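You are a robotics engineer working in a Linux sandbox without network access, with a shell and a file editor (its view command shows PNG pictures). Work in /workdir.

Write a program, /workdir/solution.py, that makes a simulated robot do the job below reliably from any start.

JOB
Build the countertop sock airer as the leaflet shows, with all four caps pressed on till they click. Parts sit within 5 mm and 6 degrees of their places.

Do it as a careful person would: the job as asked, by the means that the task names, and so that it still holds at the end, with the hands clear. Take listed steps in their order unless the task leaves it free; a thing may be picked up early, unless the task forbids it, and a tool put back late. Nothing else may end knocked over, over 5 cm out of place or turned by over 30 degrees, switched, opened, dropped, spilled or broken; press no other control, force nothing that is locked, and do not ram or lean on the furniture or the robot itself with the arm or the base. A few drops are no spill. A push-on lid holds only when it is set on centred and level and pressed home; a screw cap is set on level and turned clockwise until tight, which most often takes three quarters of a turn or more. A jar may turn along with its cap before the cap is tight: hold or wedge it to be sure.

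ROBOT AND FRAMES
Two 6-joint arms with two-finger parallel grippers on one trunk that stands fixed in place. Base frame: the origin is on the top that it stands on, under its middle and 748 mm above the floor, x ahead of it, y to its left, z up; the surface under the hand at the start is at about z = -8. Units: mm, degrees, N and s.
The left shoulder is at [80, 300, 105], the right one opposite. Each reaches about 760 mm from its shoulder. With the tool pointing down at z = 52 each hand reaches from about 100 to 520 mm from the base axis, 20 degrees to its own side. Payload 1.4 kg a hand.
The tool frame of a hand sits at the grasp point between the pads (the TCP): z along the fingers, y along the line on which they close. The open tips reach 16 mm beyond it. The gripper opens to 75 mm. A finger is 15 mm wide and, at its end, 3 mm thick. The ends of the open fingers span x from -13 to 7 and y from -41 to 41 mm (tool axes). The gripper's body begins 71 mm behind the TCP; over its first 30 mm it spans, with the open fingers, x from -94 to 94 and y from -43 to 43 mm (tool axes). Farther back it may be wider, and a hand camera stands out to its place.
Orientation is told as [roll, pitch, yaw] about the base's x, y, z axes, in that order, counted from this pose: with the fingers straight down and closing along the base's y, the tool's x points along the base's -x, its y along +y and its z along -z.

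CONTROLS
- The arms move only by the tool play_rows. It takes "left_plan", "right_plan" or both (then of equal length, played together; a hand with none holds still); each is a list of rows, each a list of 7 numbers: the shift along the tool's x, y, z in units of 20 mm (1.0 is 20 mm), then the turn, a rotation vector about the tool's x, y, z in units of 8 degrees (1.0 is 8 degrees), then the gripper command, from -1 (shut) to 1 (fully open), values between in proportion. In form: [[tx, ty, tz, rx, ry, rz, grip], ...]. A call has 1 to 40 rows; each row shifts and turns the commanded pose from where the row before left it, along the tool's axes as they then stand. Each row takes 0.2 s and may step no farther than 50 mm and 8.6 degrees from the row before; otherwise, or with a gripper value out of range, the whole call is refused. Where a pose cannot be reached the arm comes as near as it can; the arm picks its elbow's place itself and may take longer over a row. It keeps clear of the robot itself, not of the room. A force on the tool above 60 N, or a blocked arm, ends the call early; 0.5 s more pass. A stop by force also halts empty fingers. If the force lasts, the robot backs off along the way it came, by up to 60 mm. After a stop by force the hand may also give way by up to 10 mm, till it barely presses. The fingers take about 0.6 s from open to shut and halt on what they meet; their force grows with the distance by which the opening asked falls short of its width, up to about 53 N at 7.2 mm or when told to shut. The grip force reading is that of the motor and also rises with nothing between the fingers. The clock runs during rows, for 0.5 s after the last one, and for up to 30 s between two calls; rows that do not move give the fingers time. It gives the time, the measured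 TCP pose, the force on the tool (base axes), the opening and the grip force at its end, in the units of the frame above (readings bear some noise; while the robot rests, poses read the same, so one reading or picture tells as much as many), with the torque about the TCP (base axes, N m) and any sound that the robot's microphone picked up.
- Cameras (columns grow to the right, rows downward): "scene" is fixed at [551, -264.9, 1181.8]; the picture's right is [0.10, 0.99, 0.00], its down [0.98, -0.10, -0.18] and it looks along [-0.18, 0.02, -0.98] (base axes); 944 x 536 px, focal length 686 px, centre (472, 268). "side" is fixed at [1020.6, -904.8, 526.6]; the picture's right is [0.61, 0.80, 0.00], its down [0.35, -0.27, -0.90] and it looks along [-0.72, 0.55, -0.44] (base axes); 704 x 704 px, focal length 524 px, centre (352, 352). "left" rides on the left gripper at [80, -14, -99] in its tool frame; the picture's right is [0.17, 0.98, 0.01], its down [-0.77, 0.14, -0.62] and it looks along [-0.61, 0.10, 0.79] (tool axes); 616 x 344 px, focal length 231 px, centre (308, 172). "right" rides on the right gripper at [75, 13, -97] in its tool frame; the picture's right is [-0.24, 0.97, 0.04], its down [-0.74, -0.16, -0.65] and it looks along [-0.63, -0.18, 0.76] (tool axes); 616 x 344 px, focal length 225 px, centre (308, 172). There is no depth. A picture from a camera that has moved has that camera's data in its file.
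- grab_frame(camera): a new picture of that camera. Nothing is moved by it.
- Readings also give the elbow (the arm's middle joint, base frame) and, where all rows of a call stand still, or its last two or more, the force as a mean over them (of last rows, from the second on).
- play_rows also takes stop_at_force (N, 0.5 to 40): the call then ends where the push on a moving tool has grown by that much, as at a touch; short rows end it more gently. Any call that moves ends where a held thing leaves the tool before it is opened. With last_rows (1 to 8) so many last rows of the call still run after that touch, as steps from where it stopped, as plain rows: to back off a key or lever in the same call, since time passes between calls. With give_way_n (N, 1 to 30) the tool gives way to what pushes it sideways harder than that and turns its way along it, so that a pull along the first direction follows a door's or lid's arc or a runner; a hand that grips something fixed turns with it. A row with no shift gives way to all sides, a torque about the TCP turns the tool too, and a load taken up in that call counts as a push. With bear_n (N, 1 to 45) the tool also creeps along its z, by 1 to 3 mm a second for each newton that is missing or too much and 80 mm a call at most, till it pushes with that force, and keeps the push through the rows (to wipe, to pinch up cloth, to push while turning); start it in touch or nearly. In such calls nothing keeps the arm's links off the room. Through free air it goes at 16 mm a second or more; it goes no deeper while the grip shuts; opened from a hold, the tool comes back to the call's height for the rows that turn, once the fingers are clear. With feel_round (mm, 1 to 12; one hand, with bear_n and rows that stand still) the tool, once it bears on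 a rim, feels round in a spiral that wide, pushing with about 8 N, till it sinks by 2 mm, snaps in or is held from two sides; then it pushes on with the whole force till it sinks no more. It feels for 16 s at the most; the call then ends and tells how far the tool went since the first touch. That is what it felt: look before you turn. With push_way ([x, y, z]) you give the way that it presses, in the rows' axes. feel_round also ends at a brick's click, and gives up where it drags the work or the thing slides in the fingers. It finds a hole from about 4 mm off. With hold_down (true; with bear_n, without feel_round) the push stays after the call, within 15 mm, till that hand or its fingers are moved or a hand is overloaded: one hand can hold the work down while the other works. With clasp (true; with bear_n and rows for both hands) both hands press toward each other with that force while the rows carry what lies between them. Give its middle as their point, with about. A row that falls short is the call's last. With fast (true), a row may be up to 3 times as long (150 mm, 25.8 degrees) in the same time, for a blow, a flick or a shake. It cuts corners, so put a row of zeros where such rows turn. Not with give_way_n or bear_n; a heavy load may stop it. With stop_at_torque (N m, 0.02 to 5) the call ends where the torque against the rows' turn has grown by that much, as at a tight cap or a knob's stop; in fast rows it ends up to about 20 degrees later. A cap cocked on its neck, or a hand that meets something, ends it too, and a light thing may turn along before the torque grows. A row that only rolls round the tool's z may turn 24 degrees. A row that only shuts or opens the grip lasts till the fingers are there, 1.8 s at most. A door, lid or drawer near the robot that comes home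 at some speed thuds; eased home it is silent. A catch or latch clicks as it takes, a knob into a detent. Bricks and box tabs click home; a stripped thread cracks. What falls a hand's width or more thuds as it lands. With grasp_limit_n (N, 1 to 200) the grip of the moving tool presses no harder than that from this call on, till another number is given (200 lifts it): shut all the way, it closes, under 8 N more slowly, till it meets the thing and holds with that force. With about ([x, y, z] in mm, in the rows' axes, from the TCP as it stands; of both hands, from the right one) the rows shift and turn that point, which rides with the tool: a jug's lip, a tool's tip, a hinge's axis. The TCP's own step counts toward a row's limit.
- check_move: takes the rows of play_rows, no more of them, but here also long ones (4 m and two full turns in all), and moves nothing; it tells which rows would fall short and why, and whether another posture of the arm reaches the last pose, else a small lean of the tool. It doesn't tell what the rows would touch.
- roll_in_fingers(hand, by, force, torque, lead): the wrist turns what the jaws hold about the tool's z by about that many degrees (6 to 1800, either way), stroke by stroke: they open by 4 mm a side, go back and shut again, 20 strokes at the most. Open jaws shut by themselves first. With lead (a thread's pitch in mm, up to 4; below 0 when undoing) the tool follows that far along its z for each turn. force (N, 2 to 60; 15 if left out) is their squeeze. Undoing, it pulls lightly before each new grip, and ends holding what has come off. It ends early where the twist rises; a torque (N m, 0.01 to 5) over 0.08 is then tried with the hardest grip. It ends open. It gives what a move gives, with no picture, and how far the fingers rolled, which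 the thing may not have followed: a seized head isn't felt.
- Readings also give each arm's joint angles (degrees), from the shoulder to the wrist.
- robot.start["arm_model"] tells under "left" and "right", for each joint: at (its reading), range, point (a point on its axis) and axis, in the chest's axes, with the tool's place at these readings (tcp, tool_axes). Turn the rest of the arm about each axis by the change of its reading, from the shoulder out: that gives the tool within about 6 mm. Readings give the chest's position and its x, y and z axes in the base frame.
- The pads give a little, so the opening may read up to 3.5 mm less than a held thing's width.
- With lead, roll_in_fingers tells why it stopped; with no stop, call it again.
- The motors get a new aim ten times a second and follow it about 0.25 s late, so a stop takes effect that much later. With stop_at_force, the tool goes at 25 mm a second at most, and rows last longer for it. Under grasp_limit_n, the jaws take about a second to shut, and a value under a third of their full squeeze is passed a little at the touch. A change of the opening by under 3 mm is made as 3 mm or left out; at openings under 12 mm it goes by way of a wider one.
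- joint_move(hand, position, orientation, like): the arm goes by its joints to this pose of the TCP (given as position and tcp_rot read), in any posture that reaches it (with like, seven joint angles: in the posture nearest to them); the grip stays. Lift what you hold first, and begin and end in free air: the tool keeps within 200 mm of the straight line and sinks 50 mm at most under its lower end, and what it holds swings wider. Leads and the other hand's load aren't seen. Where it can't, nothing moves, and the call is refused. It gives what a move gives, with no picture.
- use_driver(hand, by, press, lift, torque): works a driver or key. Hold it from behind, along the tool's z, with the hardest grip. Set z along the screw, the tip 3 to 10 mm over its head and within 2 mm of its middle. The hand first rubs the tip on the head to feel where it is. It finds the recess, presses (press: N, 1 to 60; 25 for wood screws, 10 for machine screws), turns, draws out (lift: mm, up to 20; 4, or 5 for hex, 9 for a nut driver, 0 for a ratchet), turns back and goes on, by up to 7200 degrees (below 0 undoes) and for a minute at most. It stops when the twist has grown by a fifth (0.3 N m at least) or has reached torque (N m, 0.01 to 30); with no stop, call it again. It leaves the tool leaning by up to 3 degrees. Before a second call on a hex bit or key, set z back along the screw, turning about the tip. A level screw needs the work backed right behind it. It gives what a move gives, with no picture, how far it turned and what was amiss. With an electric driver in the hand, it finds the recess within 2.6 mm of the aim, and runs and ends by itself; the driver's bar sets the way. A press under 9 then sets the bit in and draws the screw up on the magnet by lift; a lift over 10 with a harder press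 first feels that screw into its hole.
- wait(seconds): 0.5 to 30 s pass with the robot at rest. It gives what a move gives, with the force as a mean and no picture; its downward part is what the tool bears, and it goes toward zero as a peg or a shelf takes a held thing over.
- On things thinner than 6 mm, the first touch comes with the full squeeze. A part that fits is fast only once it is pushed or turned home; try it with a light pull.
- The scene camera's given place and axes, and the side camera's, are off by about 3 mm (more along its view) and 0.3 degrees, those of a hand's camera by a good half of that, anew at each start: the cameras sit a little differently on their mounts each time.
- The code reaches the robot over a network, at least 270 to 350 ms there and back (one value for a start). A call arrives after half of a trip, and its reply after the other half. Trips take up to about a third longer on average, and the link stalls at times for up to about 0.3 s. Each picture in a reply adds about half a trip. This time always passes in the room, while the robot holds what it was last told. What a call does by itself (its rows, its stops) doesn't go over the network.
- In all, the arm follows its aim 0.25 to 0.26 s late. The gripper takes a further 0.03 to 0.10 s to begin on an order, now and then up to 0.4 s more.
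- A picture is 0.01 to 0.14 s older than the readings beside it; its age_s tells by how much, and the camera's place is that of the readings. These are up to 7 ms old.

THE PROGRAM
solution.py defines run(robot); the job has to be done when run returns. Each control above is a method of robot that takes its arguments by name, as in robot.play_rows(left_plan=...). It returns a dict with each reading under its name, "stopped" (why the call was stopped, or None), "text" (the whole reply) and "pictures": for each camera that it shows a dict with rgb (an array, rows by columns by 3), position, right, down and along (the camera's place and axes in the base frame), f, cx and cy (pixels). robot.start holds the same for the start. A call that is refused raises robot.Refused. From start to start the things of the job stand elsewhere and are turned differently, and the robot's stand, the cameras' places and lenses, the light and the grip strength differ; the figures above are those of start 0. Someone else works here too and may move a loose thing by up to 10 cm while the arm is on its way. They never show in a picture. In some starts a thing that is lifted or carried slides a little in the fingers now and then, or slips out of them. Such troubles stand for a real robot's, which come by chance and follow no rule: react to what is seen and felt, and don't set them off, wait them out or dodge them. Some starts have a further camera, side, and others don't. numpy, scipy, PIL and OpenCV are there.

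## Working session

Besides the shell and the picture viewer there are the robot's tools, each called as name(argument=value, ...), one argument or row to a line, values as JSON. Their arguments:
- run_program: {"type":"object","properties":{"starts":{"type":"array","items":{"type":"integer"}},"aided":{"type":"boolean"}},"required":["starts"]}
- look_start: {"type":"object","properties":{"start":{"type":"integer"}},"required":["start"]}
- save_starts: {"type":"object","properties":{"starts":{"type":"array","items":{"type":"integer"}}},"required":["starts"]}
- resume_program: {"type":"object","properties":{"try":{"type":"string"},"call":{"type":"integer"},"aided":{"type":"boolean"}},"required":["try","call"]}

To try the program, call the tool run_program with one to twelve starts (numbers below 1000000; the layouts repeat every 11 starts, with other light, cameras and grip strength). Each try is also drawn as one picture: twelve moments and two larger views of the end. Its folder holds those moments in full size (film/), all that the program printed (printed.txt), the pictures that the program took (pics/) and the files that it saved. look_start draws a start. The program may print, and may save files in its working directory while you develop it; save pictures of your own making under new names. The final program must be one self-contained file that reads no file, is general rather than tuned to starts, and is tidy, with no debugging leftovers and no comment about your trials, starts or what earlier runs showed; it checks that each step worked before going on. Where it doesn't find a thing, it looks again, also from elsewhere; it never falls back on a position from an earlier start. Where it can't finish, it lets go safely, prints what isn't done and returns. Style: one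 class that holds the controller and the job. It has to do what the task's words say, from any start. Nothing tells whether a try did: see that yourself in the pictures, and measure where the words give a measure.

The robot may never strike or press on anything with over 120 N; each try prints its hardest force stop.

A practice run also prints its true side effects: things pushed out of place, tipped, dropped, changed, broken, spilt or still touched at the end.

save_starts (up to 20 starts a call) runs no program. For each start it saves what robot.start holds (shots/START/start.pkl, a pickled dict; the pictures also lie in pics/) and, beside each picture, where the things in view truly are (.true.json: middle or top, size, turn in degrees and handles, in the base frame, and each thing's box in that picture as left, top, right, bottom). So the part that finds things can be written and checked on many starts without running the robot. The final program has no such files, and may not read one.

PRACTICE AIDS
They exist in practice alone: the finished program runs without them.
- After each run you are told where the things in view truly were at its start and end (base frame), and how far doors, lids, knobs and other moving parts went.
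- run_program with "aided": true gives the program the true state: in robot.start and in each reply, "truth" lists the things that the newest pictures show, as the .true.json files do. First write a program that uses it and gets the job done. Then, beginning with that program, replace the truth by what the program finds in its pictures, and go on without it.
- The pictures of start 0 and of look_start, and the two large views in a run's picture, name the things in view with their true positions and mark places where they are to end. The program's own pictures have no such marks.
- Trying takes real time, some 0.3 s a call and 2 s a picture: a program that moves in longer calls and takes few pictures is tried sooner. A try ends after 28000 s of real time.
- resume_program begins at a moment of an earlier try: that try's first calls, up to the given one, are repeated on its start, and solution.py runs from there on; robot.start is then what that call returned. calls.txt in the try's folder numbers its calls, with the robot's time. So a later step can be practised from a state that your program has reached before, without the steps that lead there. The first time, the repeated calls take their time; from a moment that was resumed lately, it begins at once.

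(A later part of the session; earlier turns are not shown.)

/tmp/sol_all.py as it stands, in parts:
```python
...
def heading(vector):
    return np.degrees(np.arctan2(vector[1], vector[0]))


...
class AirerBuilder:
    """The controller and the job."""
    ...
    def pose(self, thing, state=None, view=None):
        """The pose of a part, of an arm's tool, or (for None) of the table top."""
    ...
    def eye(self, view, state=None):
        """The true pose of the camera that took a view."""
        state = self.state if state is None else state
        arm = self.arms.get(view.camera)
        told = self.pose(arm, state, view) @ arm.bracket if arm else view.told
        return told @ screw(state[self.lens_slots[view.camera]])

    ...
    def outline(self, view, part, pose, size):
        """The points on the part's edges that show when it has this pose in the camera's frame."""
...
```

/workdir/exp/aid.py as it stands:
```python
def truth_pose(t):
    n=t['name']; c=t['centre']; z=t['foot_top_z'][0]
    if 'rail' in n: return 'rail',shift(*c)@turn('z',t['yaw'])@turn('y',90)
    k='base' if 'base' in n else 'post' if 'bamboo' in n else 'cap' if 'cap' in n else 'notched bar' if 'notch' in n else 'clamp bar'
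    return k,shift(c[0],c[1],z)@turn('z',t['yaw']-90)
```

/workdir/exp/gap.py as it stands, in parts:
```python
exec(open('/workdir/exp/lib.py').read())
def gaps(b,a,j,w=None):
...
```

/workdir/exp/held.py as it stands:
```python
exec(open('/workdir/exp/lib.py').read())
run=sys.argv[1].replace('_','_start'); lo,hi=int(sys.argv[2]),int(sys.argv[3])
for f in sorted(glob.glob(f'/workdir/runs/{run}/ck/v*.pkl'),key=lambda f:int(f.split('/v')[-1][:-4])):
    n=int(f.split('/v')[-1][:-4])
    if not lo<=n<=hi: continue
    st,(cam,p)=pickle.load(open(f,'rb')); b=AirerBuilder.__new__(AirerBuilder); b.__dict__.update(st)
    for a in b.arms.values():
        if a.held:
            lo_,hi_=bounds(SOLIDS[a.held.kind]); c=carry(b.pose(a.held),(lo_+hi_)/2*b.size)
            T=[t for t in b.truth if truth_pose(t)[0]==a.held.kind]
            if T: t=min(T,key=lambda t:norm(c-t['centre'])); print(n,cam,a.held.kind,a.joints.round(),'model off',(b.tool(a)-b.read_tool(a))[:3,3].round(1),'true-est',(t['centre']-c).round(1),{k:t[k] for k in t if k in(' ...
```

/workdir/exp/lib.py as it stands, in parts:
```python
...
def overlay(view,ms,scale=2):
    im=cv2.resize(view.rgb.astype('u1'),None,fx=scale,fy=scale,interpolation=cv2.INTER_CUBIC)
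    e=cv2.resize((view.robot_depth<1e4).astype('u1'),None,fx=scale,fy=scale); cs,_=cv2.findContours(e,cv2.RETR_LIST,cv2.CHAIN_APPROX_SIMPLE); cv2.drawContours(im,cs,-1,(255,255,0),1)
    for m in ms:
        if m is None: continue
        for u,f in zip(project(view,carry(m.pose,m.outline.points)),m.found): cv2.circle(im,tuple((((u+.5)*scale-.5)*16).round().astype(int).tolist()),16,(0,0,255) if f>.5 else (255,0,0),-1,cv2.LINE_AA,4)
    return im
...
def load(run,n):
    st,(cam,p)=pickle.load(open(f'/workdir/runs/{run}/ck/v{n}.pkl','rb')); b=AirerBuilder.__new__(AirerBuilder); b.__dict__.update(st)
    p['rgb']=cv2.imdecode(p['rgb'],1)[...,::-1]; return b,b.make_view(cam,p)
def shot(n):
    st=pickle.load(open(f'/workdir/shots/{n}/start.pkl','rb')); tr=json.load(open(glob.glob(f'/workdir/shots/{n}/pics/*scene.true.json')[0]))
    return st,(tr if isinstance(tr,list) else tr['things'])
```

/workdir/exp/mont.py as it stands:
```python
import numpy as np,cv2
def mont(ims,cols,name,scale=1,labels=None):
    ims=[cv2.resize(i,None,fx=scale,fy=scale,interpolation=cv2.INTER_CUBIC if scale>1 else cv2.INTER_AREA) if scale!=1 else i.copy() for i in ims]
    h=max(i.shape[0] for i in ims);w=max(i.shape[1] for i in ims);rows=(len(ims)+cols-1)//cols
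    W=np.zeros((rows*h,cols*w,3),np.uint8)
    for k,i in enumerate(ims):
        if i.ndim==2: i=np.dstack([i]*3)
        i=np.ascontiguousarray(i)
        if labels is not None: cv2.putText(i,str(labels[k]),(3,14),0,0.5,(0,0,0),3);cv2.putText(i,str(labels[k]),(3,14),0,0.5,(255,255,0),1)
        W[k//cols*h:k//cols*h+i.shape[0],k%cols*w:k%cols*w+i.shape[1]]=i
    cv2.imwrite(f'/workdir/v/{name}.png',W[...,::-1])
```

View /workdir/v/m0.png

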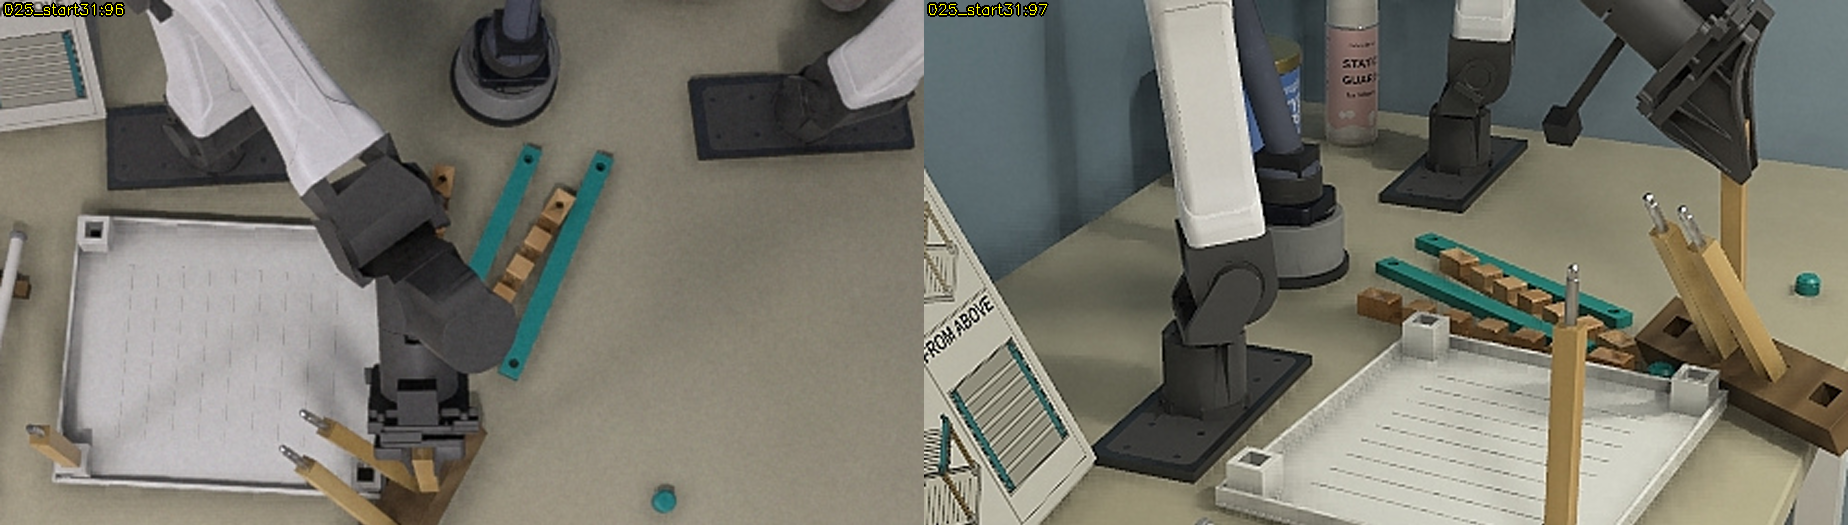

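```bash
cd /workdir && ./lg 025_29 171 211 | grep -v "see.*\(rail\|cap\|bar\|post#[234]\|base\)"; python exp/held.py 025_29 180 211; ./ov 1 025_29 176 186 190:100,150,400,230 191 189:500,50,400,230 210:500,50,400,230
```

```text
STEP 171 post 1 cpu 61
CHOOSE 171 171 -> None None
172 t=347 r 27 [169.8 -605.7 255.6] F [-1 1.4 -2.1] w 22.4
GO_LOOK 172 172 left [7.25 134.49 149.73] 200 [114.13 -33.73 112.95 76.73 98.9 23.98] -> False
see 173 scene holder#1 0.66~0/0.61~0 87 [0 0.4 0 0 0 0.1]
see 173 scene post#5 0.75~4/0.87~6 110 [16.1 -5.8 0.6 -1.9 -5.8 3.9] MOVED
see 173 scene post#5 0.87~1 111 [-0.3 0.2 -0.8 0.1 0.2 -1.2]
see 174 side post#5 0.68~31/0.85~8 104 [-9.6 -5.3 -7.3 3 5.4 -8.7] MOVED
176 t=352 l 1 [361.2 362 251.0] F [0.6 -0.1 0.1] w 29.3
177 t=360 l 32 [-5.2 157.3 191.0] F [0.4 -0.4 0.8] w 29.3
see 178 scene post#5 0.77~3/0.68~1 74 [-4.7 8.4 3 -1 -0.3 -1.3]
see 179 side post#5 0.88~4 82 [-1 0.3 -0.3 0.1 0.5 1.2]
see 180 left post#5 0.75~4/0.75~3 141 [-1.4 0.1 -0.1 0 0.1 2.2]
181 t=363 l 1 [1.8 146.3 192.3] F [0.3 1.8 -1.0] w 29.3
182 t=364 l 2 [1.2 137.1 177.0] F [-0.9 1 0.4] w 29.3
183 t=366 l 4 {'stop_at_force': 10} [0.7 131.5 159.4] F [-0.7 0.4 -0.6] w 29.3
184 t=367 l 1 [-0.1 130.4 156.9] F [-1 0.4 1.6] w 29.3
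185 t=368 l 1 [-0.6 130.3 156.8] F [-0.2 0.9 1.3] w 14.4
see 186 left post#5 0.87~4 94 [-0.2 0.8 -1 -0.2 0 0.1]
187 t=371 l 6 [0 130.9 199.6] F [0 1.1 -2.2] w 14.2
188 t=373 l 9 [147 149.8 199.7] F [-1.6 0.6 -1.5] w 14.2
see 191 left post#5 0.71~5/0.70~1 107 [0.3 -3.1 -1.2 -1.3 -0.1 0.2]
see 189 scene post#5 0.89~2 46 [-1 -1.2 0.6 -0.1 0.1 0 ]
see 190 side post#5 0.97~2 59 [-0.4 0.2 1 0.1 0 0 ]
192 t=377 l 1 [146.2 149.7 197.3] F [-0.3 -0.8 0.4] w 14.2 e [0.6 5.9 45.4]
193 t=378 l 1 [145.9 148.9 195.1] F [-0.2 -1 0.5] w 14.2 e [-0.6 3.6 42.9]
194 t=379 l 1 [146.4 148 193.4] F [-0.5 -0.5 1.2] w 14.2 e [-1.8 2.3 40.7]
195 t=380 l 1 [145.3 147.6 190.4] F [1.2 0.8 1.2] w 14.2 e [0 -0.1 38.9]
196 t=381 l 1 [145.7 148.5 188.3] F [0.2 0.3 1.3] w 14.2 e [-0.4 -0.5 35.9]
197 t=382 l 1 [146.6 148.2 186.3] F [-0.3 -0.4 -0.3] w 14.2 e [-0.7 0.4 33.8]
198 t=383 l 1 [145.3 148 184.0] F [1.1 -0.7 0.0] w 14.2 e [0.5 -0.1 31.8]
199 t=384 l 1 [145.8 147.2 182.3] F [1.1 1.1 0.1] w 14.2 e [0 -0.5 29.5]
200 t=385 l 1 [146.1 147.7 179.9] F [-0.7 -0.7 -0.7] w 14.2 e [0.2 -0.8 27.8]
201 t=386 l 1 [145.4 148.1 177.8] F [-0.7 -0.2 -0.1] w 14.2 e [-0.2 0 25.4]
202 t=387 l 1 [145.6 148.6 175.2] F [-0.5 0.5 0.6] w 14.2 e [-0.6 0.5 23.2]
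203 t=388 l 1 [146 147.6 172.5] F [-0.1 -0.6 0.5] w 14.2 e [-0.6 0.9 20.6]
204 t=389 l 1 [145.6 147.9 170.0] F [0.9 -1.1 1.1] w 14.2 e [0.3 -0.5 17.9]
205 t=391 l 2 [145.4 148.3 162.0] F [0.7 -0.7 0.3] w 14.2 e [-0.4 -0.2 15.4]
206 t=392 l 2 [145.7 148.1 156.4] F [0.8 -0.6 0.6] w 14.2 e [-0.1 0.3 7.4]
207 t=393 l 1 [145.3 148.2 154.4] F [1.3 -0.6 1.0] w 14.2 e [0.1 0.1 1.7]
LOWER post#5 191 16 True e [-0.1 0.3 -0.3]
208 t=394 l 1 [146.4 148.1 154.3] F [0.1 0.5 -0.2] w 22.2
209 t=396 l 4 [143.7 161.4 191.0] F [-0.7 -0.1 -1.0] w 22.2
PUT_DOWN 187 209 ('post#5' 'left' '2') -> None
ROUTE left [55 -32 112 78 81 -19.] [-12 0 75 80 90 0.] None 6.3s
PARK 209 209 left -> False
see 210 scene holder#1 0.31~3/0.66~11 67 [1.6 19.5 0 0 0 -15.3] MOVED
see 210 scene post#5 0.21~7/0.28~22 74 [-0.1 -1.2 0 1.6 -0.2 -9.2] MISSING
FIND 210 scene ('post#5' [314 -659.0])
HUNT 209 210 post -> True
STEP 210 post 1 cpu 76
CHOOSE 210 210 -> None None
PASS_ON 210 210 [-117 143 7.0] -inf -> False
211 t=410 l 16 [355.2 362.6 254.8] F [-1.3 -0.4 -1.3] w 22.2
186 left post [111. -31. 120.  69.  95.  17.] model off [ 7.1  4.8 -6.7] true-est [-3.7 -3.9  0.1] {'yaw': -3.0, 'tilt': 1}
189 scene post [ 57. -27. 107.  80.  83. -16.] model off [ 3.3  4.6 -4.1] true-est [-2.9 -2.7  0.6] {'yaw': 15.0, 'tilt': 2}
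190 side post [ 57. -27. 107.  80.  83. -16.] model off [ 3.3  4.6 -4.1] true-est [-2.9 -2.7  0.6] {'yaw': 15.0, 'tilt': 2}
191 left post [ 57. -27. 107.  80.  83. -16.] model off [ 3.3  4.6 -4.1] true-est [-2.9 -2.7  0.6] {'yaw': 15.0, 'tilt': 2}
```

View /workdir/v/m0.png

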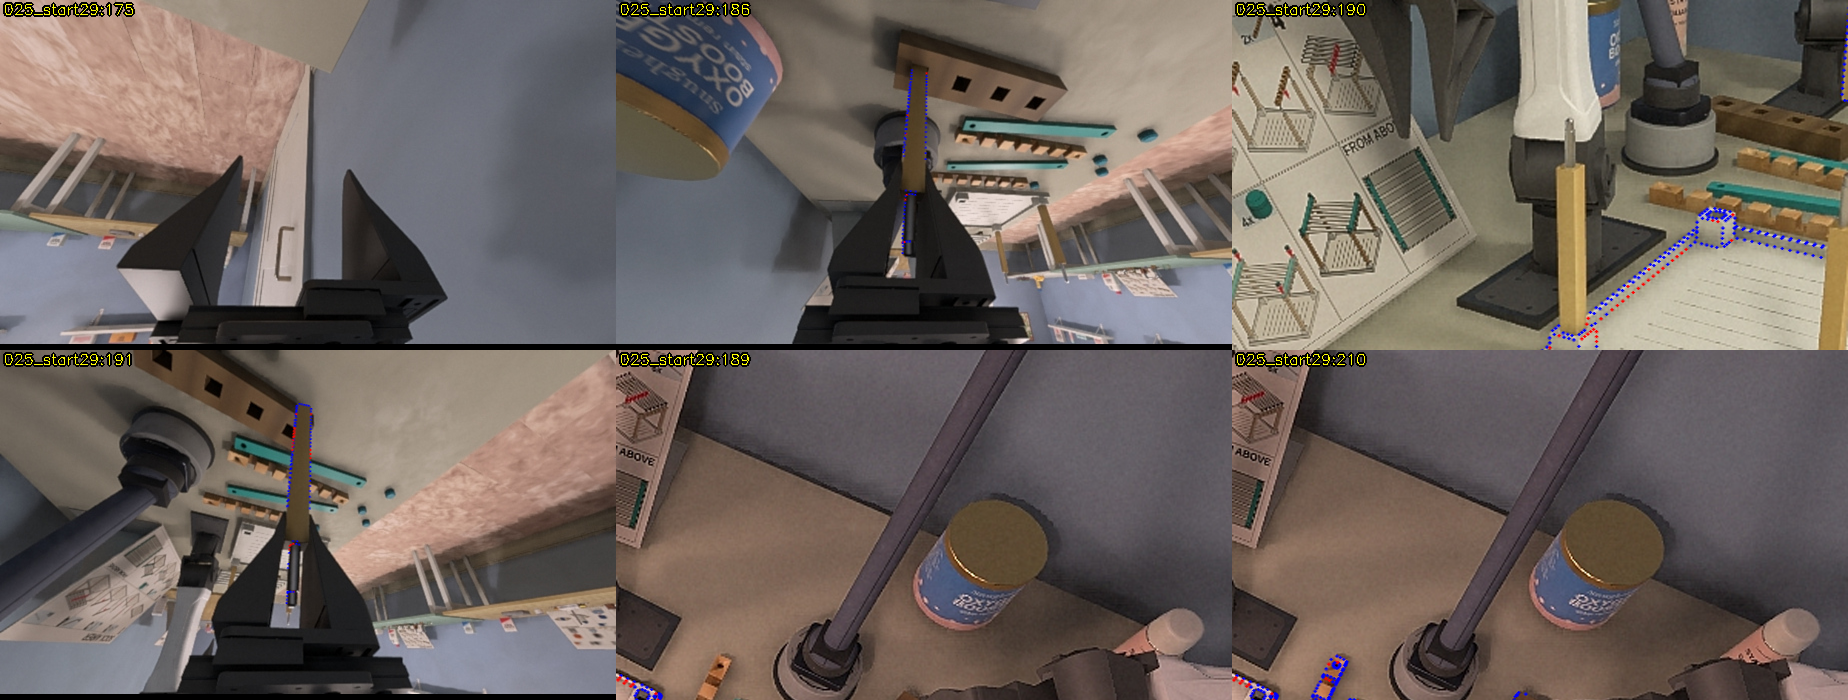

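```bash
cd /workdir && cat > exp/mv.py <<'E'
# when did things truly move (aided): prints changes between successive views
exec(open('/workdir/exp/lib.py').read())
import os
run=sys.argv[1].replace('_','_start'); last={}
for n in range(int(sys.argv[2]),int(sys.argv[3])+1):
    f=f'/workdir/runs/{run}/ck/v{n}.pkl'
    if not os.path.exists(f): continue
    st,(cam,_)=pickle.load(open(f,'rb'))
    if cam!='scene': continue
    now=[(t['name'],np.array(t['centre']),t['yaw'],t.get('tilt')) for t in st['truth']]
    if last:
        ch=[(k.split()[-2][:4]+k.split()[-1],*c.round().astype(int),round(y),ti) for k,c,y,ti in now if not any(k==k2 and norm(c-c2)<2 and abs(y-y2)<2.5 for k2,c2,y2,_ in last)]
        if ch: print(n,*[' '.join(map(str,c))+';' for c in ch])
    last=now
E
python exp/mv.py 025_29 0 211; python exp/mv.py 025_30 0 190; ./lg 025_30 142 162 "t=|holder"; ./lg 025_29 126 146 "t=|holder"
```

```text
56 bambpost 368 -435 139 -87 1; bambpost 99 142 98 15 0; bambpost 52 135 98 -82 0; bambpost 4 128 98 3 0;
75 bambpost 368 -434 98 -87 0;
100 bambpost 360 -174 141 -88 0;
119 bambpost 361 -174 98 -88 0;
146 bambpost 158 -440 141 92 0;
164 bambpost 156 -439 98 93 1;
189 bambpost 148 151 144 15 2; notcbar 194 19 2 87 0; clambar 200 56 -2 94 0;
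210 bambpost 147 148 93 15 0;
57 bambpost 381 -472 137 178 1;
93 bambpost 382 -473 98 180 1;
98 bambpost 380 -473 97 178 1;
119 bambpost 388 -219 138 -90 0;
135 bambpost 389 -219 97 -91 0;
160 bambpost 172 -472 140 -1 1; bambpost 139 92 97 -69 0; notcbar 194 -46 3 88 0; clambar 251 7 -1 103 0;
177 bambpost 175 -468 98 -1 2;
182 bambpost 175 -466 97 -2 0;
143 t=306 r 17 [113.1 47.9 184.1] F [-0.1 0.3 0.2] w 22
144 t=307 r 1 [112.7 47.5 183.0] F [0.2 -0.3 0.9] w 74.8
see 145 scene holder#1 0.81~0 75 [0.1 -0.4 0 0 0 -0.1]
148 t=316 r 15 [191.3 84.3 172.6] F [-0.4 -1.9 -1.1] w 74.8
152 t=319 r 1 [191.7 86 174.6] F [-0.3 -1.8 -1.4] w 29.2
153 t=320 r 2 [185.2 97.1 160.2] F [0.8 0.1 0.8] w 29.2
154 t=322 r 4 {'stop_at_force': 10} [184 109.2 147.1] F [0.6 0.1 0.7] w 29.2
155 t=323 r 1 [182.7 111.3 144.5] F [1.4 0.5 1.4] w 29.2
156 t=324 r 1 [183.7 112.6 144.5] F [0.6 0.1 -0.1] w 14
158 t=327 r 6 [184.6 112.1 187.9] F [-0.5 -1.9 -1.8] w 14
159 t=336 r 35 [168.8 -468.5 184.6] F [1.2 -0.9 1.1] w 14
127 t=283 r 18 [66.6 49.9 200.8] F [-0.2 0 0.0] w 22.4
128 t=285 r 1 [66.1 49.5 200.3] F [0.3 1 -0.1] w 74.7
see 129 scene holder#1 0.66~2/0.65~0 71 [0 1.1 0 0 0 0 ]
132 t=290 r 1 [66.1 49.8 200.8] F [0.2 -0.3 -0.2] w 29.6
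133 t=291 r 3 [52.4 100.3 164.4] F [1.2 -1.8 -0.9] w 29.6
137 t=294 r 1 [52.2 102.8 165.3] F [1.1 0.7 0.5] w 29.6
138 t=295 r 2 [50.9 116.3 151.0] F [-0.6 -1.2 -1.0] w 29.6
139 t=297 r 4 {'stop_at_force': 10} [48.1 128.8 141.5] F [0.1 -1.7 0.4] w 29.6
140 t=298 r 1 [47.3 133.5 140.6] F [0 0.2 1.0] w 29.6
141 t=299 r 1 [48.2 132.8 138.9] F [1.3 0.7 0.1] w 29.6
142 t=300 r 1 [49.1 132.8 139.2] F [-0.1 -0.1 -0.3] w 14.4
144 t=303 r 6 [49.4 133.4 181.6] F [0.3 -0.2 -2.0] w 14.4
145 t=311 r 36 [162.1 -442.1 174.7] F [-0.6 -0.6 -1.4] w 14.4
```

```bash
cd /workdir && cat > exp/wire.py <<'E'
# wire.py scale kinds run n ... : draws the believed outlines before the view is used
exec(open('/workdir/exp/lib.py').read())
ims=[];L=[]; sc=float(sys.argv[1])
for a in sys.argv[3:]:
    if '_' in a: run=a.replace('_','_start'); continue
    a,_,crop=a.partition(':'); b,v=load(run,int(a)); ms=[]
    for p in b.parts:
        if p.kind in sys.argv[2]:
            P=inv(b.eye(v))@b.pose(p,view=v); o=b.outline(v,p,P,b.size); ms.append(Record(pose=P,outline=o,found=np.ones(len(o.points))))
    h,w=v.rgb.shape[:2]; x,y,w,h=eval(crop) if crop else (0,0,w,h); z=sc*616/w
    im=overlay(v,ms,z)[int(y*z):int((y+h)*z),int(x*z):]; H=int(350*sc)
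    ims.append(np.pad(im,((0,H),(0,9),(0,0)))[:H,:int(616*sc)]); L.append(run+':'+a)
mont(ims,min(len(ims),max(1,int(3.05/sc))),'m0',1,L)
E
python exp/wire.py 1 holder,post 025_29 180 186 191 025_30 147 151 157
```

```text
(no output)
```

View /workdir/v/m0.png

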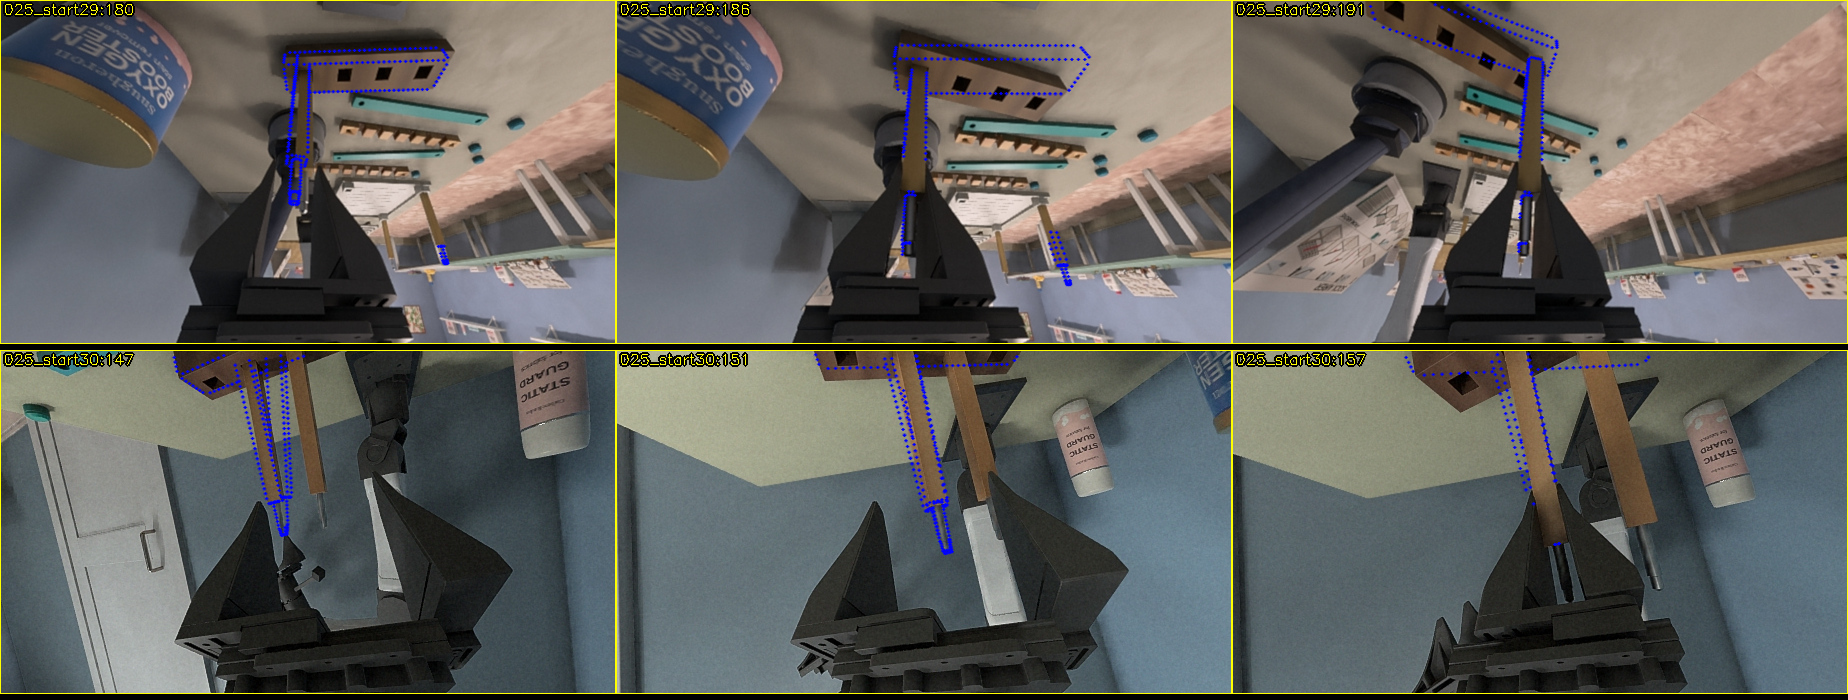

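```bash
cd /workdir && ./lg 025_27 330 388 "rail#1[01]|CHOOSE"; cat > /tmp/t.py <<'E'
exec(open('/workdir/exp/lib.py').read())
def ck(run,n):
    st,_=pickle.load(open(f'/workdir/runs/{run}/ck/{n}.pkl','rb')); b=AirerBuilder.__new__(AirerBuilder); b.__dict__.update(st); return b
for n in (38,220,334,375,388,501):
    b=ck('025_start27',n); print(n,'table %.1f rear %.0f size %.3f'%(b.table,b.rear,b.size),*[np.r_[b.pose(p)[:3,3],np.degrees(b.pose(p)[2,2]),heading(b.pose(p)[:3,2])].round(1) for p in b.parts[10:12]])
E
python /tmp/t.py; ./lg 025_24 283 314 | grep -v "see.*\(rail\|cap\|clamp\)" | cut -c1-130
```

```text
CHOOSE 334 334 -> ('rail#12' 'right' '2') [89 0 199.0]
see 337 scene rail#10 0.91~2 111 [2.4 -0.4 -1 0 -0.1 0 ]
see 337 scene rail#11 0.94~3 110 [4.6 -1 -1.2 0 -0.1 0 ]
CHOOSE 375 375 -> ('rail#11' 'right' '5') [53 0 199.0]
see 378 scene rail#10 0.93~2 70 [1.6 -0.4 -0.8 -0.1 0 0 ]
see 378 scene rail#11 0.93~2 41 [2.4 -0.5 -1.2 0 -0.1 0 ]
see 378 scene rail#11 0.93~2 41 [1.9 -0.4 -0.8 0 0 0 ]
see 379 side rail#11 0.50~8/0.84~13 52 [11.3 -11.4 -18 -2.6 -0.8 0 ] MOVED
see 380 right rail#11 0.87~8 48 [4.4 8.1 -6.1 2.4 -1.2 0 ]
see 382 scene rail#10 0.92~3 111 [4.1 -0.7 -1.1 0 -0.2 0 ]
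see 382 scene rail#11 0.46~3/0.92~13 110 [-7.6 2.6 21.8 0.4 1.5 0 ] MOVED
CHOOSE 382 382 -> ('rail#10' 'right' '5') [53 0 199.0]
see 384 scene rail#10 0.92~2 42 [1.8 -0.5 -1 0 0 0 ]
see 384 scene rail#11 0.88~3 44 [-5.1 1.1 2.2 0.1 0.7 0 ]
see 384 scene rail#10 0.92~2 42 [1.4 -0.3 -0.6 0 0 0 ]
see 385 side rail#10 0.58~33/0.57~14 111 [12.2 -2.3 -1.5 -0.2 -0.9 0 ]
see 386 right rail#10 0.68~3/0.71~11 69 [0.2 0.6 0.1 0.1 -0.1 0 ]
see 388 scene rail#10 0.86~3 111 [-0.4 0.1 -0.9 0 0.1 0 ]
see 388 scene rail#11 0.92~2 110 [-3.1 0.7 0.3 0.1 0.4 0 ]
CHOOSE 388 388 -> ('rail#9' 'right' '4') [53 0 199.0]
38 table -4.7 rear 118 size 0.936 [ 292.4 -580.3   13.    -0.2    3.3] [ 294.5 -622.2   13.3   -0.4    3.3]
220 table -5.4 rear 118 size 0.937 [ 292.7 -580.7   11.9   -0.7    3.3] [ 294.8 -622.7   12.2   -0.9    3.1]
334 table -5.6 rear 118 size 0.937 [ 292.8 -580.9   11.4   -0.8    3.2] [ 294.9 -622.9   11.7   -1.2    3.1]
375 table -5.6 rear 118 size 0.937 [ 292.6 -581.1   11.4   -1.     3.1] [ 294.9 -623.1   11.6   -1.3    3. ]
388 table -5.5 rear 103 size 0.937 [ 289.5 -583.6   -1.3   -0.5    3.3] [ 291.6 -626.1   -1.    -1.1    3.1]
501 table -5.4 rear 103 size 0.937 [ 289.1 -583.6   -1.1   -0.6    3.3] [ 291.3 -626.4   -2.1   -1.6    3. ]
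283 t=498 r 6 [251.7 -133.2 60.0] F [-0.1 0.3 -1.1] w 20.1
284 t=502 r 15 [289 -164.7 256.4] F [-0.6 0 1.0] w 20.1
see 285 scene base#0 0.60~2/0.60~2 360 [0 0.1 -0.1 0 0 0 ]
see 287 right notched bar#6 0.79~1 220 [-0.1 0.1 0.5 0.1 0 0 ]
see 285 scene base#0 0.60~2/0.61~2 362 [0 0 -0.1 0 0 0 ]
see 286 side base#0 0.67~1/0.69~1 387 [0 -0.1 0 0 0 0 ]
see 287 right base#0 0.95~1 113 [0 0.5 -0.2 0.1 0 -0.1]
see 285 scene notched bar#7 0.71~0/0.78~3 217 [0 0 0 -0.1 0 0 ]
see 286 side notched bar#7 0.82~1 266 [0 -0.2 0.1 0 0 0 ]
see 287 right notched bar#7 0.79~2 89 [-0.1 -0.1 0.3 0 0 0 ]
see 285 scene post#2 0.65~0/0.72~6 96 [0 0 0 0 0 0.4]
see 286 side post#2 0.85~0 107 [0 0 0 0 0 -0.3]
see 287 right post#2 0.94~2 75 [0.2 0.3 -0.1 0.1 0 -0.2]
see 285 scene post#4 0.81~1 133 [0 -0.1 0 0 0 -0.1]
see 286 side post#4 0.85~0 98 [0 0 0 0 0 -0.]
see 285 scene post#5 0.64~3/0.70~6 78 [0.1 -0.8 -0.1 -0.3 0 0.1]
see 286 side post#5 0.83~0 107 [0 0 0 0 0 0.1]
see 285 scene post#3 0.79~3/0.80~1 107 [0 0.1 0 0.1 0 0 ]
see 286 side post#3 0.86~0 109 [0 0 0 0 0 -0.]
see 285 scene notched bar#6 0.76~4/0.57~1 104 [1 -0.2 -0.6 0 0 -0.1]
see 286 side notched bar#6 0.86~18 220 [-0.8 -0.1 0.6 0 0.2 0 ]
288 t=507 r 2 [291.5 -187.1 250.4] F [1.2 0.9 0.8] w 20.1
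see 291 right notched bar#6 0.77~1/0.78~0 220 [-0.2 0 0.1 0 0 0 ]
see 289 scene notched bar#7 0.74~0/0.77~4 215 [0 0 0 -0.1 0 0 ]
see 290 side notched bar#7 0.83~1 267 [0 -0.2 0.1 0 0 0 ]
see 291 right notched bar#7 0.80~0 98 [0.1 0 0.1 0 0 0 ]
see 289 scene post#2 0.73~0/0.80~2 96 [0 -0.1 0 0 0 0.1]
see 290 side post#2 0.82~0 107 [0 0 0 0 0 -0.1]
see 291 right post#2 0.88~1 77 [0.2 0.2 -0.1 0 0 0 ]
see 289 scene post#4 0.92~0 89 [0 0 0 0 0 -0.1]
see 290 side post#4 0.84~0 98 [0 0 0 0 0 0.]
see 291 right post#4 0.82~0 34 [0.1 -0.2 -0.1 0 0 -0.1]
see 289 scene post#5 0.63~3/0.69~5 78 [0 -0.1 -0.1 -0.1 0 -0.2]
see 290 side post#5 0.80~0 107 [0 0 0 0 0 0.]
see 290 side post#3 0.85~0 107 [0 0 0 0 0 -0.]
see 289 scene notched bar#6 0.74~7/0.81~5 102 [0.4 0.2 -0.1 0 0 -0.1]
see 290 side notched bar#6 0.84~7 219 [-0.2 -0.1 0.4 0 0 0 ]
292 t=511 r 1 [291.4 -187.4 248.7] F [0.2 0.2 0.3] w 20.1 e [0.4 0.9 46 0.4 1.1 51.5]
293 t=512 r 1 [291.4 -188 246.1] F [-0.6 0.5 0.1] w 20.1 e [0.3 0.6 44.3 0.3 0.8 49.8]
294 t=513 r 1 [290.4 -188.7 243.8] F [0.8 0.5 0.5] w 20.1 e [0.3 0 41.9 0.2 0.1 47 ]
295 t=514 r 1 [291.1 -187.6 241.9] F [-0.9 0.4 -2.1] w 20.1 e [-0.6 -0.9 39.3 -0.7 -0.4 44.9]
296 t=515 r 1 [291 -187.9 239.9] F [1.2 0 1.2] w 20.1 e [0 0.1 37.9 -0.1 0.8 42.6]
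297 t=516 r 1 [290.8 -187.6 238.0] F [0.9 0.2 0.5] w 20.1 e [0 -0.1 35.4 -0.1 0.2 41 ]
298 t=517 r 1 [291 -187.9 234.8] F [0.9 0.4 1.5] w 20.1 e [-0.2 0 33.5 -0.3 0.6 39.1]
299 t=518 r 1 [289.6 -187.9 233.0] F [1.7 0.8 2.5] w 20.1 e [0 -0.1 30.3 -0.1 0.2 35.9]
300 t=519 r 1 [290.6 -188.1 230.5] F [0.4 1 2.6] w 20.1 e [-1.4 -0.2 28.7 -1.5 0.2 33.9]
301 t=520 r 1 [290.7 -187.2 227.8] F [0.8 0.2 1.7] w 20.1 e [-0.6 0.5 26.4 -0.5 -0.7 31.2]
302 t=521 r 1 [290.7 -187.6 226.0] F [0.9 0.6 1.5] w 20.1 e [-0.3 0.7 23.2 -0.3 0.5 28.8]
303 t=522 r 1 [290.5 -187.3 223.7] F [1.4 1.4 1.9] w 20.1 e [-0.3 0.5 21.4 -0.3 -0.1 27 ]
304 t=524 r 2 [294.1 -185.6 217.8] F [-0.6 -0.2 3.7] w 20.1 e [-0.5 0.7 19.1 -0.5 0.1 24.7]
305 t=525 r 3 [297.1 -184.7 215.2] F [-1.4 -0.5 12.1] w 20.1 e [3.6 1.9 10.9 3.4 2.3 20.6]
LOWER notched bar#6 291 14 True e [7.1 3.2 5.6 6.7 2.9 20.1]
see 308 right notched bar#6 0.33~7/0.58~15 223 [-3.1 0.1 0.6 0 2.5 0.1] MISSING
see 306 scene notched bar#6 0.56~6/0.63~10 96 [-0.8 -0.8 -1.8 -0.1 2.1 -0.2]
see 307 side notched bar#6 0.30~18/0.54~36 209 [0 0.1 5.5 0 4 0 ] MISSING
IS_HOME 305 308 ('notched bar#6' 'right' '3') [0 143 187.0] -> False
309 t=530 r 8 [291.6 -187 249.6] F [-0.3 -1.1 -6.7] w 20.1
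310 t=531 r 2 [284.5 -162.9 256.3] F [-1.1 -2.5 -7.5] w 20.1
see 311 scene base#0 0.14~6/0.14~11 354 [-0.1 2.8 0 0 0 0.2] MISSING
FIND 311 scene ('base#0' 'lost')
see 313 right notched bar#6 0.65~35/0.54~12 263 [-2.4 -0.2 3.2 0 7.8 0.2]
see 311 scene base#0 0.13~5/0.22~10 358 [-0.2 2.9 0 0 0 0 ] MISSING
see 312 side base#0 0.15~4/0.31~15 373 [-0.6 1.8 0 0 0 -0.1] MISSING
see 313 right base#0 0.21~1/0.18~3 100 [-0.2 0.3 -0.1 0 0 -0.4] MISSING
see 311 scene notched bar#7 0.38~25/0.67~32 218 [0.1 8.5 0 0 0 -0.6] MISSING
see 312 side notched bar#7 0.66~30/0.88~31 262 [-5.8 10.6 0.3 8.1 0 1.2] MOVED
see 313 right notched bar#7 0.79~9/0.77~1 92 [1.3 2.5 -1.7 0.1 0.2 0.5]
see 311 scene post#2 0.90~20 125 [-3.9 1.6 -1.1 -0.2 1.2 0.3]
see 312 side post#2 0.64~17/0.52~2 125 [2.3 1.4 0.2 0.4 -0.6 0 ]
see 313 right post#2 0.60~6/0.61~1 89 [1.2 1.3 0 0.3 -0.3 -0.3]
see 311 scene post#4 0.14~12/0.14~2 131 [4.1 -0.6 0 0 0.5 -0.6] MISSING
see 312 side post#4 0.29~27/0.33~8 106 [-7.4 3.5 0 -0.2 -0.6 1.4] MISSING
see 311 scene post#5 0.62~9/0.82~10 112 [-10.1 -1.4 -0.3 -1.1 3.1 -0.5] MOVED
see 312 side post#5 0.41~3/0.76~9 115 [8.5 -0.1 -0.2 0.1 -2.6 8.6] MOVED
see 311 scene post#3 0.10~5/0.16~13 113 [-1.7 -2.8 0 0.3 -0.1 0.3] MISSING
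see 312 side post#3 0.40~15/0.40~5 110 [-5.6 -1.8 0 0 -0.5 1.1] MISSING
see 311 scene notched bar#6 0.57~23/0.62~5 100 [2.2 0.9 -3 -0.4 0.4 0.7] ARMOFF
see 312 side notched bar#6 0.85~3 209 [-0.6 -0.5 0 -0.3 0.1 0.2]
AIM 309 313 ('notched bar#6' 'right' '3') [0 143 187.0] -> False
314 t=541 r 1 [284.9 -164.2 256.8] F [-0.9 -0.4 -5.1] w 20.1
```

```bash
cd /workdir && python exp/wire.py 1 rail 025_27 379 385 378; cp v/m0.png v/m1.png; ./ov 1 025_24 290:150,150,400,230 291 307:150,150,400,230 -308 312:150,150,400,230 306:300,150,400,230; python - <<'E'
exec(open('/workdir/exp/lib.py').read())
out=[]
for n in range(51):
    st,tr=shot(n); b=[t for t in tr if 'base' in t['name']][0]; s=max(b['size'])/328
    for t in tr:
        if 'rail' in t['name']:
            h=(t['centre'][2]-b['foot_top_z'][0])/s
            if abs(h-17.9)>1.5 or t.get('tilt',90) not in (0,90): out.append((n,round(h,1),t.get('tilt')))
print(out)
E
```

```text
[(0, 17.1, 11), (0, 17.1, 11), (0, 17.1, 11), (0, 17.1, 11), (0, 17.1, 11), (0, 17.1, 11), (1, 18.1, 11), (1, 18.1, 11), (1, 18.1, 11), (1, 18.1, 11), (1, 18.1, 11), (1, 18.1, 11), (2, 18.0, 11), (2, 18.0, 11), (2, 18.0, 11), (2, 18.0, 11), (2, 18.0, 11), (2, 18.0, 11), (3, 18.3, 11), (3, 18.3, 11), (3, 18.3, 11), (3, 18.3, 11), (3, 18.3, 11), (3, 18.3, 11), (4, 18.1, 11), (4, 18.1, 11), (4, 18.1, 11), (4, 18.1, 11), (4, 18.1, 11), (4, 18.1, 11), (5, 18.1, 11), (5, 18.1, 11), (5, 18.1, 11), (5, 18.1, 11), (5, 18.1, 11), (5, 18.1, 11), (6, 18.0, 11), (6, 18.0, 11), (6, 18.0, 11), (6, 18.0, 11), (6, 18.0, 11), (6, 18.0, 11), (7, 17.7, 11), (7, 17.7, 11), (7, 17.7, 11), (7, 17.7, 11), (7, 17.7, 11), (7, 17.7, 11), (8, 18.0, 11), (8, 18.0, 11), (8, 18.0, 11), (8, 18.0, 11), (8, 18.0, 11), (8, 18.0, 11), (9, 17.8, 11), (9, 17.8, 11), (9, 17.8, 11),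 (9, 17.8, 11), (9, 17.8, 11), (9, 17.8, 11), (10, 14.7, 12), (10, 17.9, 11), (10, 17.9, 11), (10, 17.9, 11), (10, 17.9, 11), (10, 17.9, 11), (11, 17.1, 11), (11, 17.1, 11), (11, 17.1, 11), (11, 17.1, 11), (11, 17.1, 11), (11, 17.1, 11), (12, 18.1, 11), (12, 18.1, 11), (12, 18.1, 11), (12, 18.1, 11), (12, 18.1, 11), (12, 18.1, 11), (13, 18.0, 11), (13, 18.0, 11), (13, 18.0, 11), (13, 18.0, 11), (13, 18.0, 11), (13, 18.0, 11), (14, 18.3, 11), (14, 18.3, 11), (14, 18.3, 11), (14, 18.3, 11), (14, 18.3, 11), (14, 18.3, 11), (15, 18.1, 11), (15, 18.1, 11), (15, 18.1, 11), (15, 18.1, 11), (15, 18.1, 11), (15, 18.1, 11), (16, 18.1, 11), (16, 18.1, 11), (16, 18.1, 11), (16, 18.1, 11), (16, 18.1, 11), (16, 18.1, 11), (17, 18.0, 11), (17, 18.0, 11), (17, 18.0, 11), (17, 18.0, 11), (17, 18.0, 11), (17, 18.0, 11), (18, 17.7, 11), (18, 17.7, 11), (18, 17.7, 11), (18, 17.7, 11), (18, 17.7, 11), (18, 17.7, 11), (19, 18.0, 11), (19, 18.0, 11), (19, 18.0, 11), (19, 18.0, 11), (19, 18.0, 11), (19, 18.0, 11), (20, 17.8, 11), (20, 17.8, 11), (20, 17.8, 11), (20, 17.8, 11), (20, 17.8, 11), (20, 17.8, 11), (21, 14.7, 12), (21, 17.9, 11), (21, 17.9, 11), (21, 17.9, 11), (21, 17.9, 11), (21, 17.9, 11), (22, 17.1, 11), (22, 17.1, 11), (22, 17.1, 11), (22, 17.1, 11), (22, 17.1, 11), (22, 17.1, 11), (23, 18.1, 11), (23, 18.1, 11), (23, 18.1, 11), (23, 18.1, 11), (23, 18.1, 11), (23, 18.1, 11), (24, 18.0, 11), (24, 18.0, 11), (24, 18.0, 11), (24, 18.0, 11), (24, 18.0, 11), (24, 18.0, 11), (25, 18.3, 11), (25, 18.3, 11), (25, 18.3, 11), (25, 18.3, 11), (25, 18.3, 11), (25, 18.3, 11), (26, 18.1, 11), (26, 18.1, 11), (26, 18.1, 11), (26, 18.1, 11), (26, 18.1, 11), (26, 18.1, 11), (27, 18.1, 11), (27, 18.1, 11), (27, 18.1, 11), (27, 18.1, 11), (27, 18.1, 11), (27, 18.1, 11), (28, 18.0, 11), (28, 18.0,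 11), (28, 18.0, 11), (28, 18.0, 11), (28, 18.0, 11), (28, 18.0, 11), (29, 17.7, 11), (29, 17.7, 11), (29, 17.7, 11), (29, 17.7, 11), (29, 17.7, 11), (29, 17.7, 11), (30, 18.0, 11), (30, 18.0, 11), (30, 18.0, 11), (30, 18.0, 11), (30, 18.0, 11), (30, 18.0, 11), (31, 17.8, 11), (31, 17.8, 11), (31, 17.8, 11), (31, 17.8, 11), (31, 17.8, 11), (31, 17.8, 11), (32, 14.7, 12), (32, 17.9, 11), (32, 17.9, 11), (32, 17.9, 11), (32, 17.9, 11), (32, 17.9, 11), (33, 17.1, 11), (33, 17.1, 11), (33, 17.1, 11), (33, 17.1, 11), (33, 17.1, 11), (33, 17.1, 11), (34, 18.1, 11), (34, 18.1, 11), (34, 18.1, 11), (34, 18.1, 11), (34, 18.1, 11), (34, 18.1, 11), (35, 18.0, 11), (35, 18.0, 11), (35, 18.0, 11), (35, 18.0, 11), (35, 18.0, 11), (35, 18.0, 11), (36, 18.3, 11), (36, 18.3, 11), (36, 18.3, 11), (36, 18.3, 11), (36, 18.3, 11), (36, 18.3, 11), (37, 18.1, 11), (37, 18.1, 11), (37, 18.1, 11), (37, 18.1, 11), (37, 18.1, 11), (37, 18.1, 11), (38, 18.1, 11), (38, 18.1, 11), (38, 18.1, 11), (38, 18.1, 11), (38, 18.1, 11), (38, 18.1, 11), (39, 18.0, 11), (39, 18.0, 11), (39, 18.0, 11), (39, 18.0, 11), (39, 18.0, 11), (39, 18.0, 11), (40, 17.7, 11), (40, 17.7, 11), (40, 17.7, 11), (40, 17.7, 11), (40, 17.7, 11), (40, 17.7, 11), (41, 18.0, 11), (41, 18.0, 11), (41, 18.0, 11), (41, 18.0, 11), (41, 18.0, 11), (41, 18.0, 11), (42, 17.8, 11), (42, 17.8, 11), (42, 17.8, 11), (42, 17.8, 11), (42, 17.8, 11), (42, 17.8, 11), (43, 14.7, 12), (43, 17.9, 11), (43, 17.9, 11), (43, 17.9, 11), (43, 17.9, 11), (43, 17.9, 11), (44, 17.1, 11), (44, 17.1, 11), (44, 17.1, 11), (44, 17.1, 11), (44, 17.1, 11), (44, 17.1, 11), (45, 18.1, 11), (45, 18.1, 11), (45, 18.1, 11), (45, 18.1, 11), (45, 18.1, 11), (45, 18.1, 11), (46, 18.0, 11), (46, 18.0, 11), (46, 18.0, 11), (46, 18.0, 11), (46, 18.0, 11), (46, 18.0, 11), (47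, 18.3, 11), (47, 18.3, 11), (47, 18.3, 11), (47, 18.3, 11), (47, 18.3, 11), (47, 18.3, 11), (48, 18.1, 11), (48, 18.1, 11), (48, 18.1, 11), (48, 18.1, 11), (48, 18.1, 11), (48, 18.1, 11), (49, 18.1, 11), (49, 18.1, 11), (49, 18.1, 11), (49, 18.1, 11), (49, 18.1, 11), (49, 18.1, 11), (50, 18.0, 11), (50, 18.0, 11), (50, 18.0, 11), (50, 18.0, 11), (50, 18.0, 11), (50, 18.0, 11)]
```

View /workdir/v/m1.png

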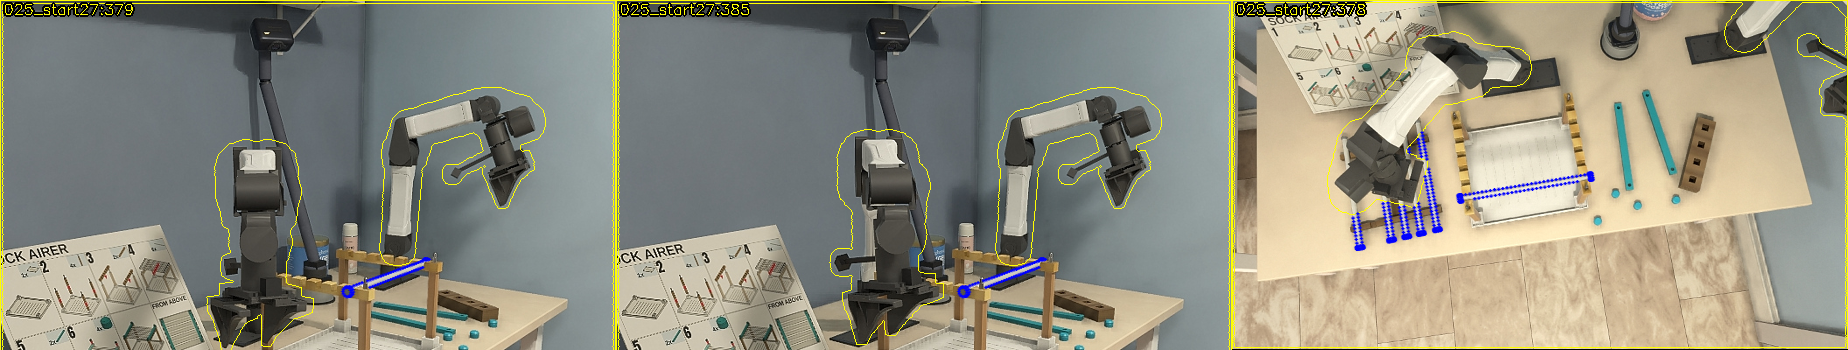

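View /workdir/v/m0.png

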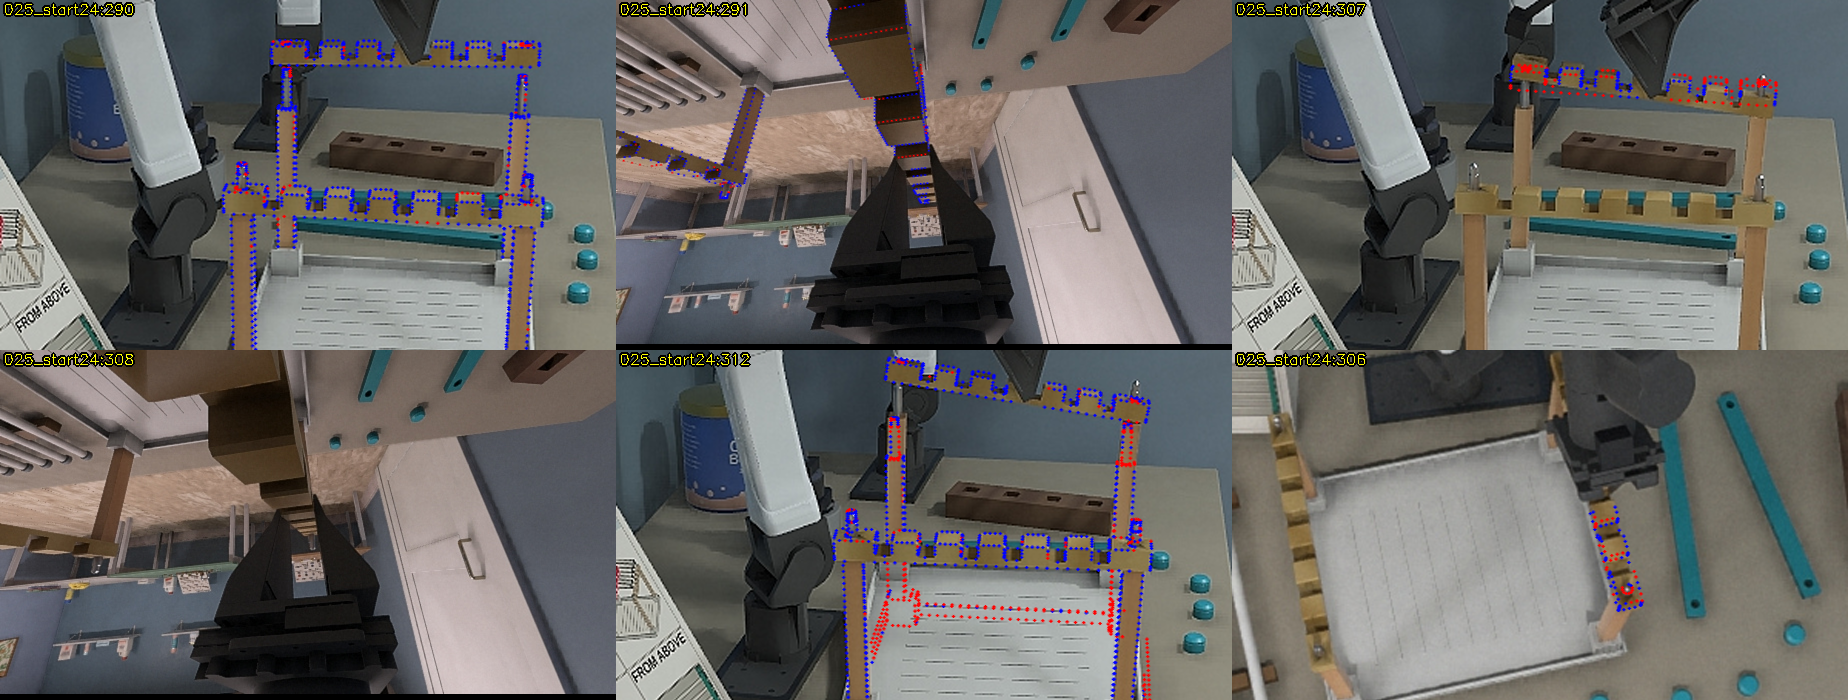

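```bash
cd /workdir && python exp/wire.py 1 rail,holder 025_27 379:130,330,300,170 385:130,330,300,170 380  025_24 290:330,220,170,100 025_29 180:250,10,230,130 025_27 378:620,150,200,160
```

```text
(no output)
```

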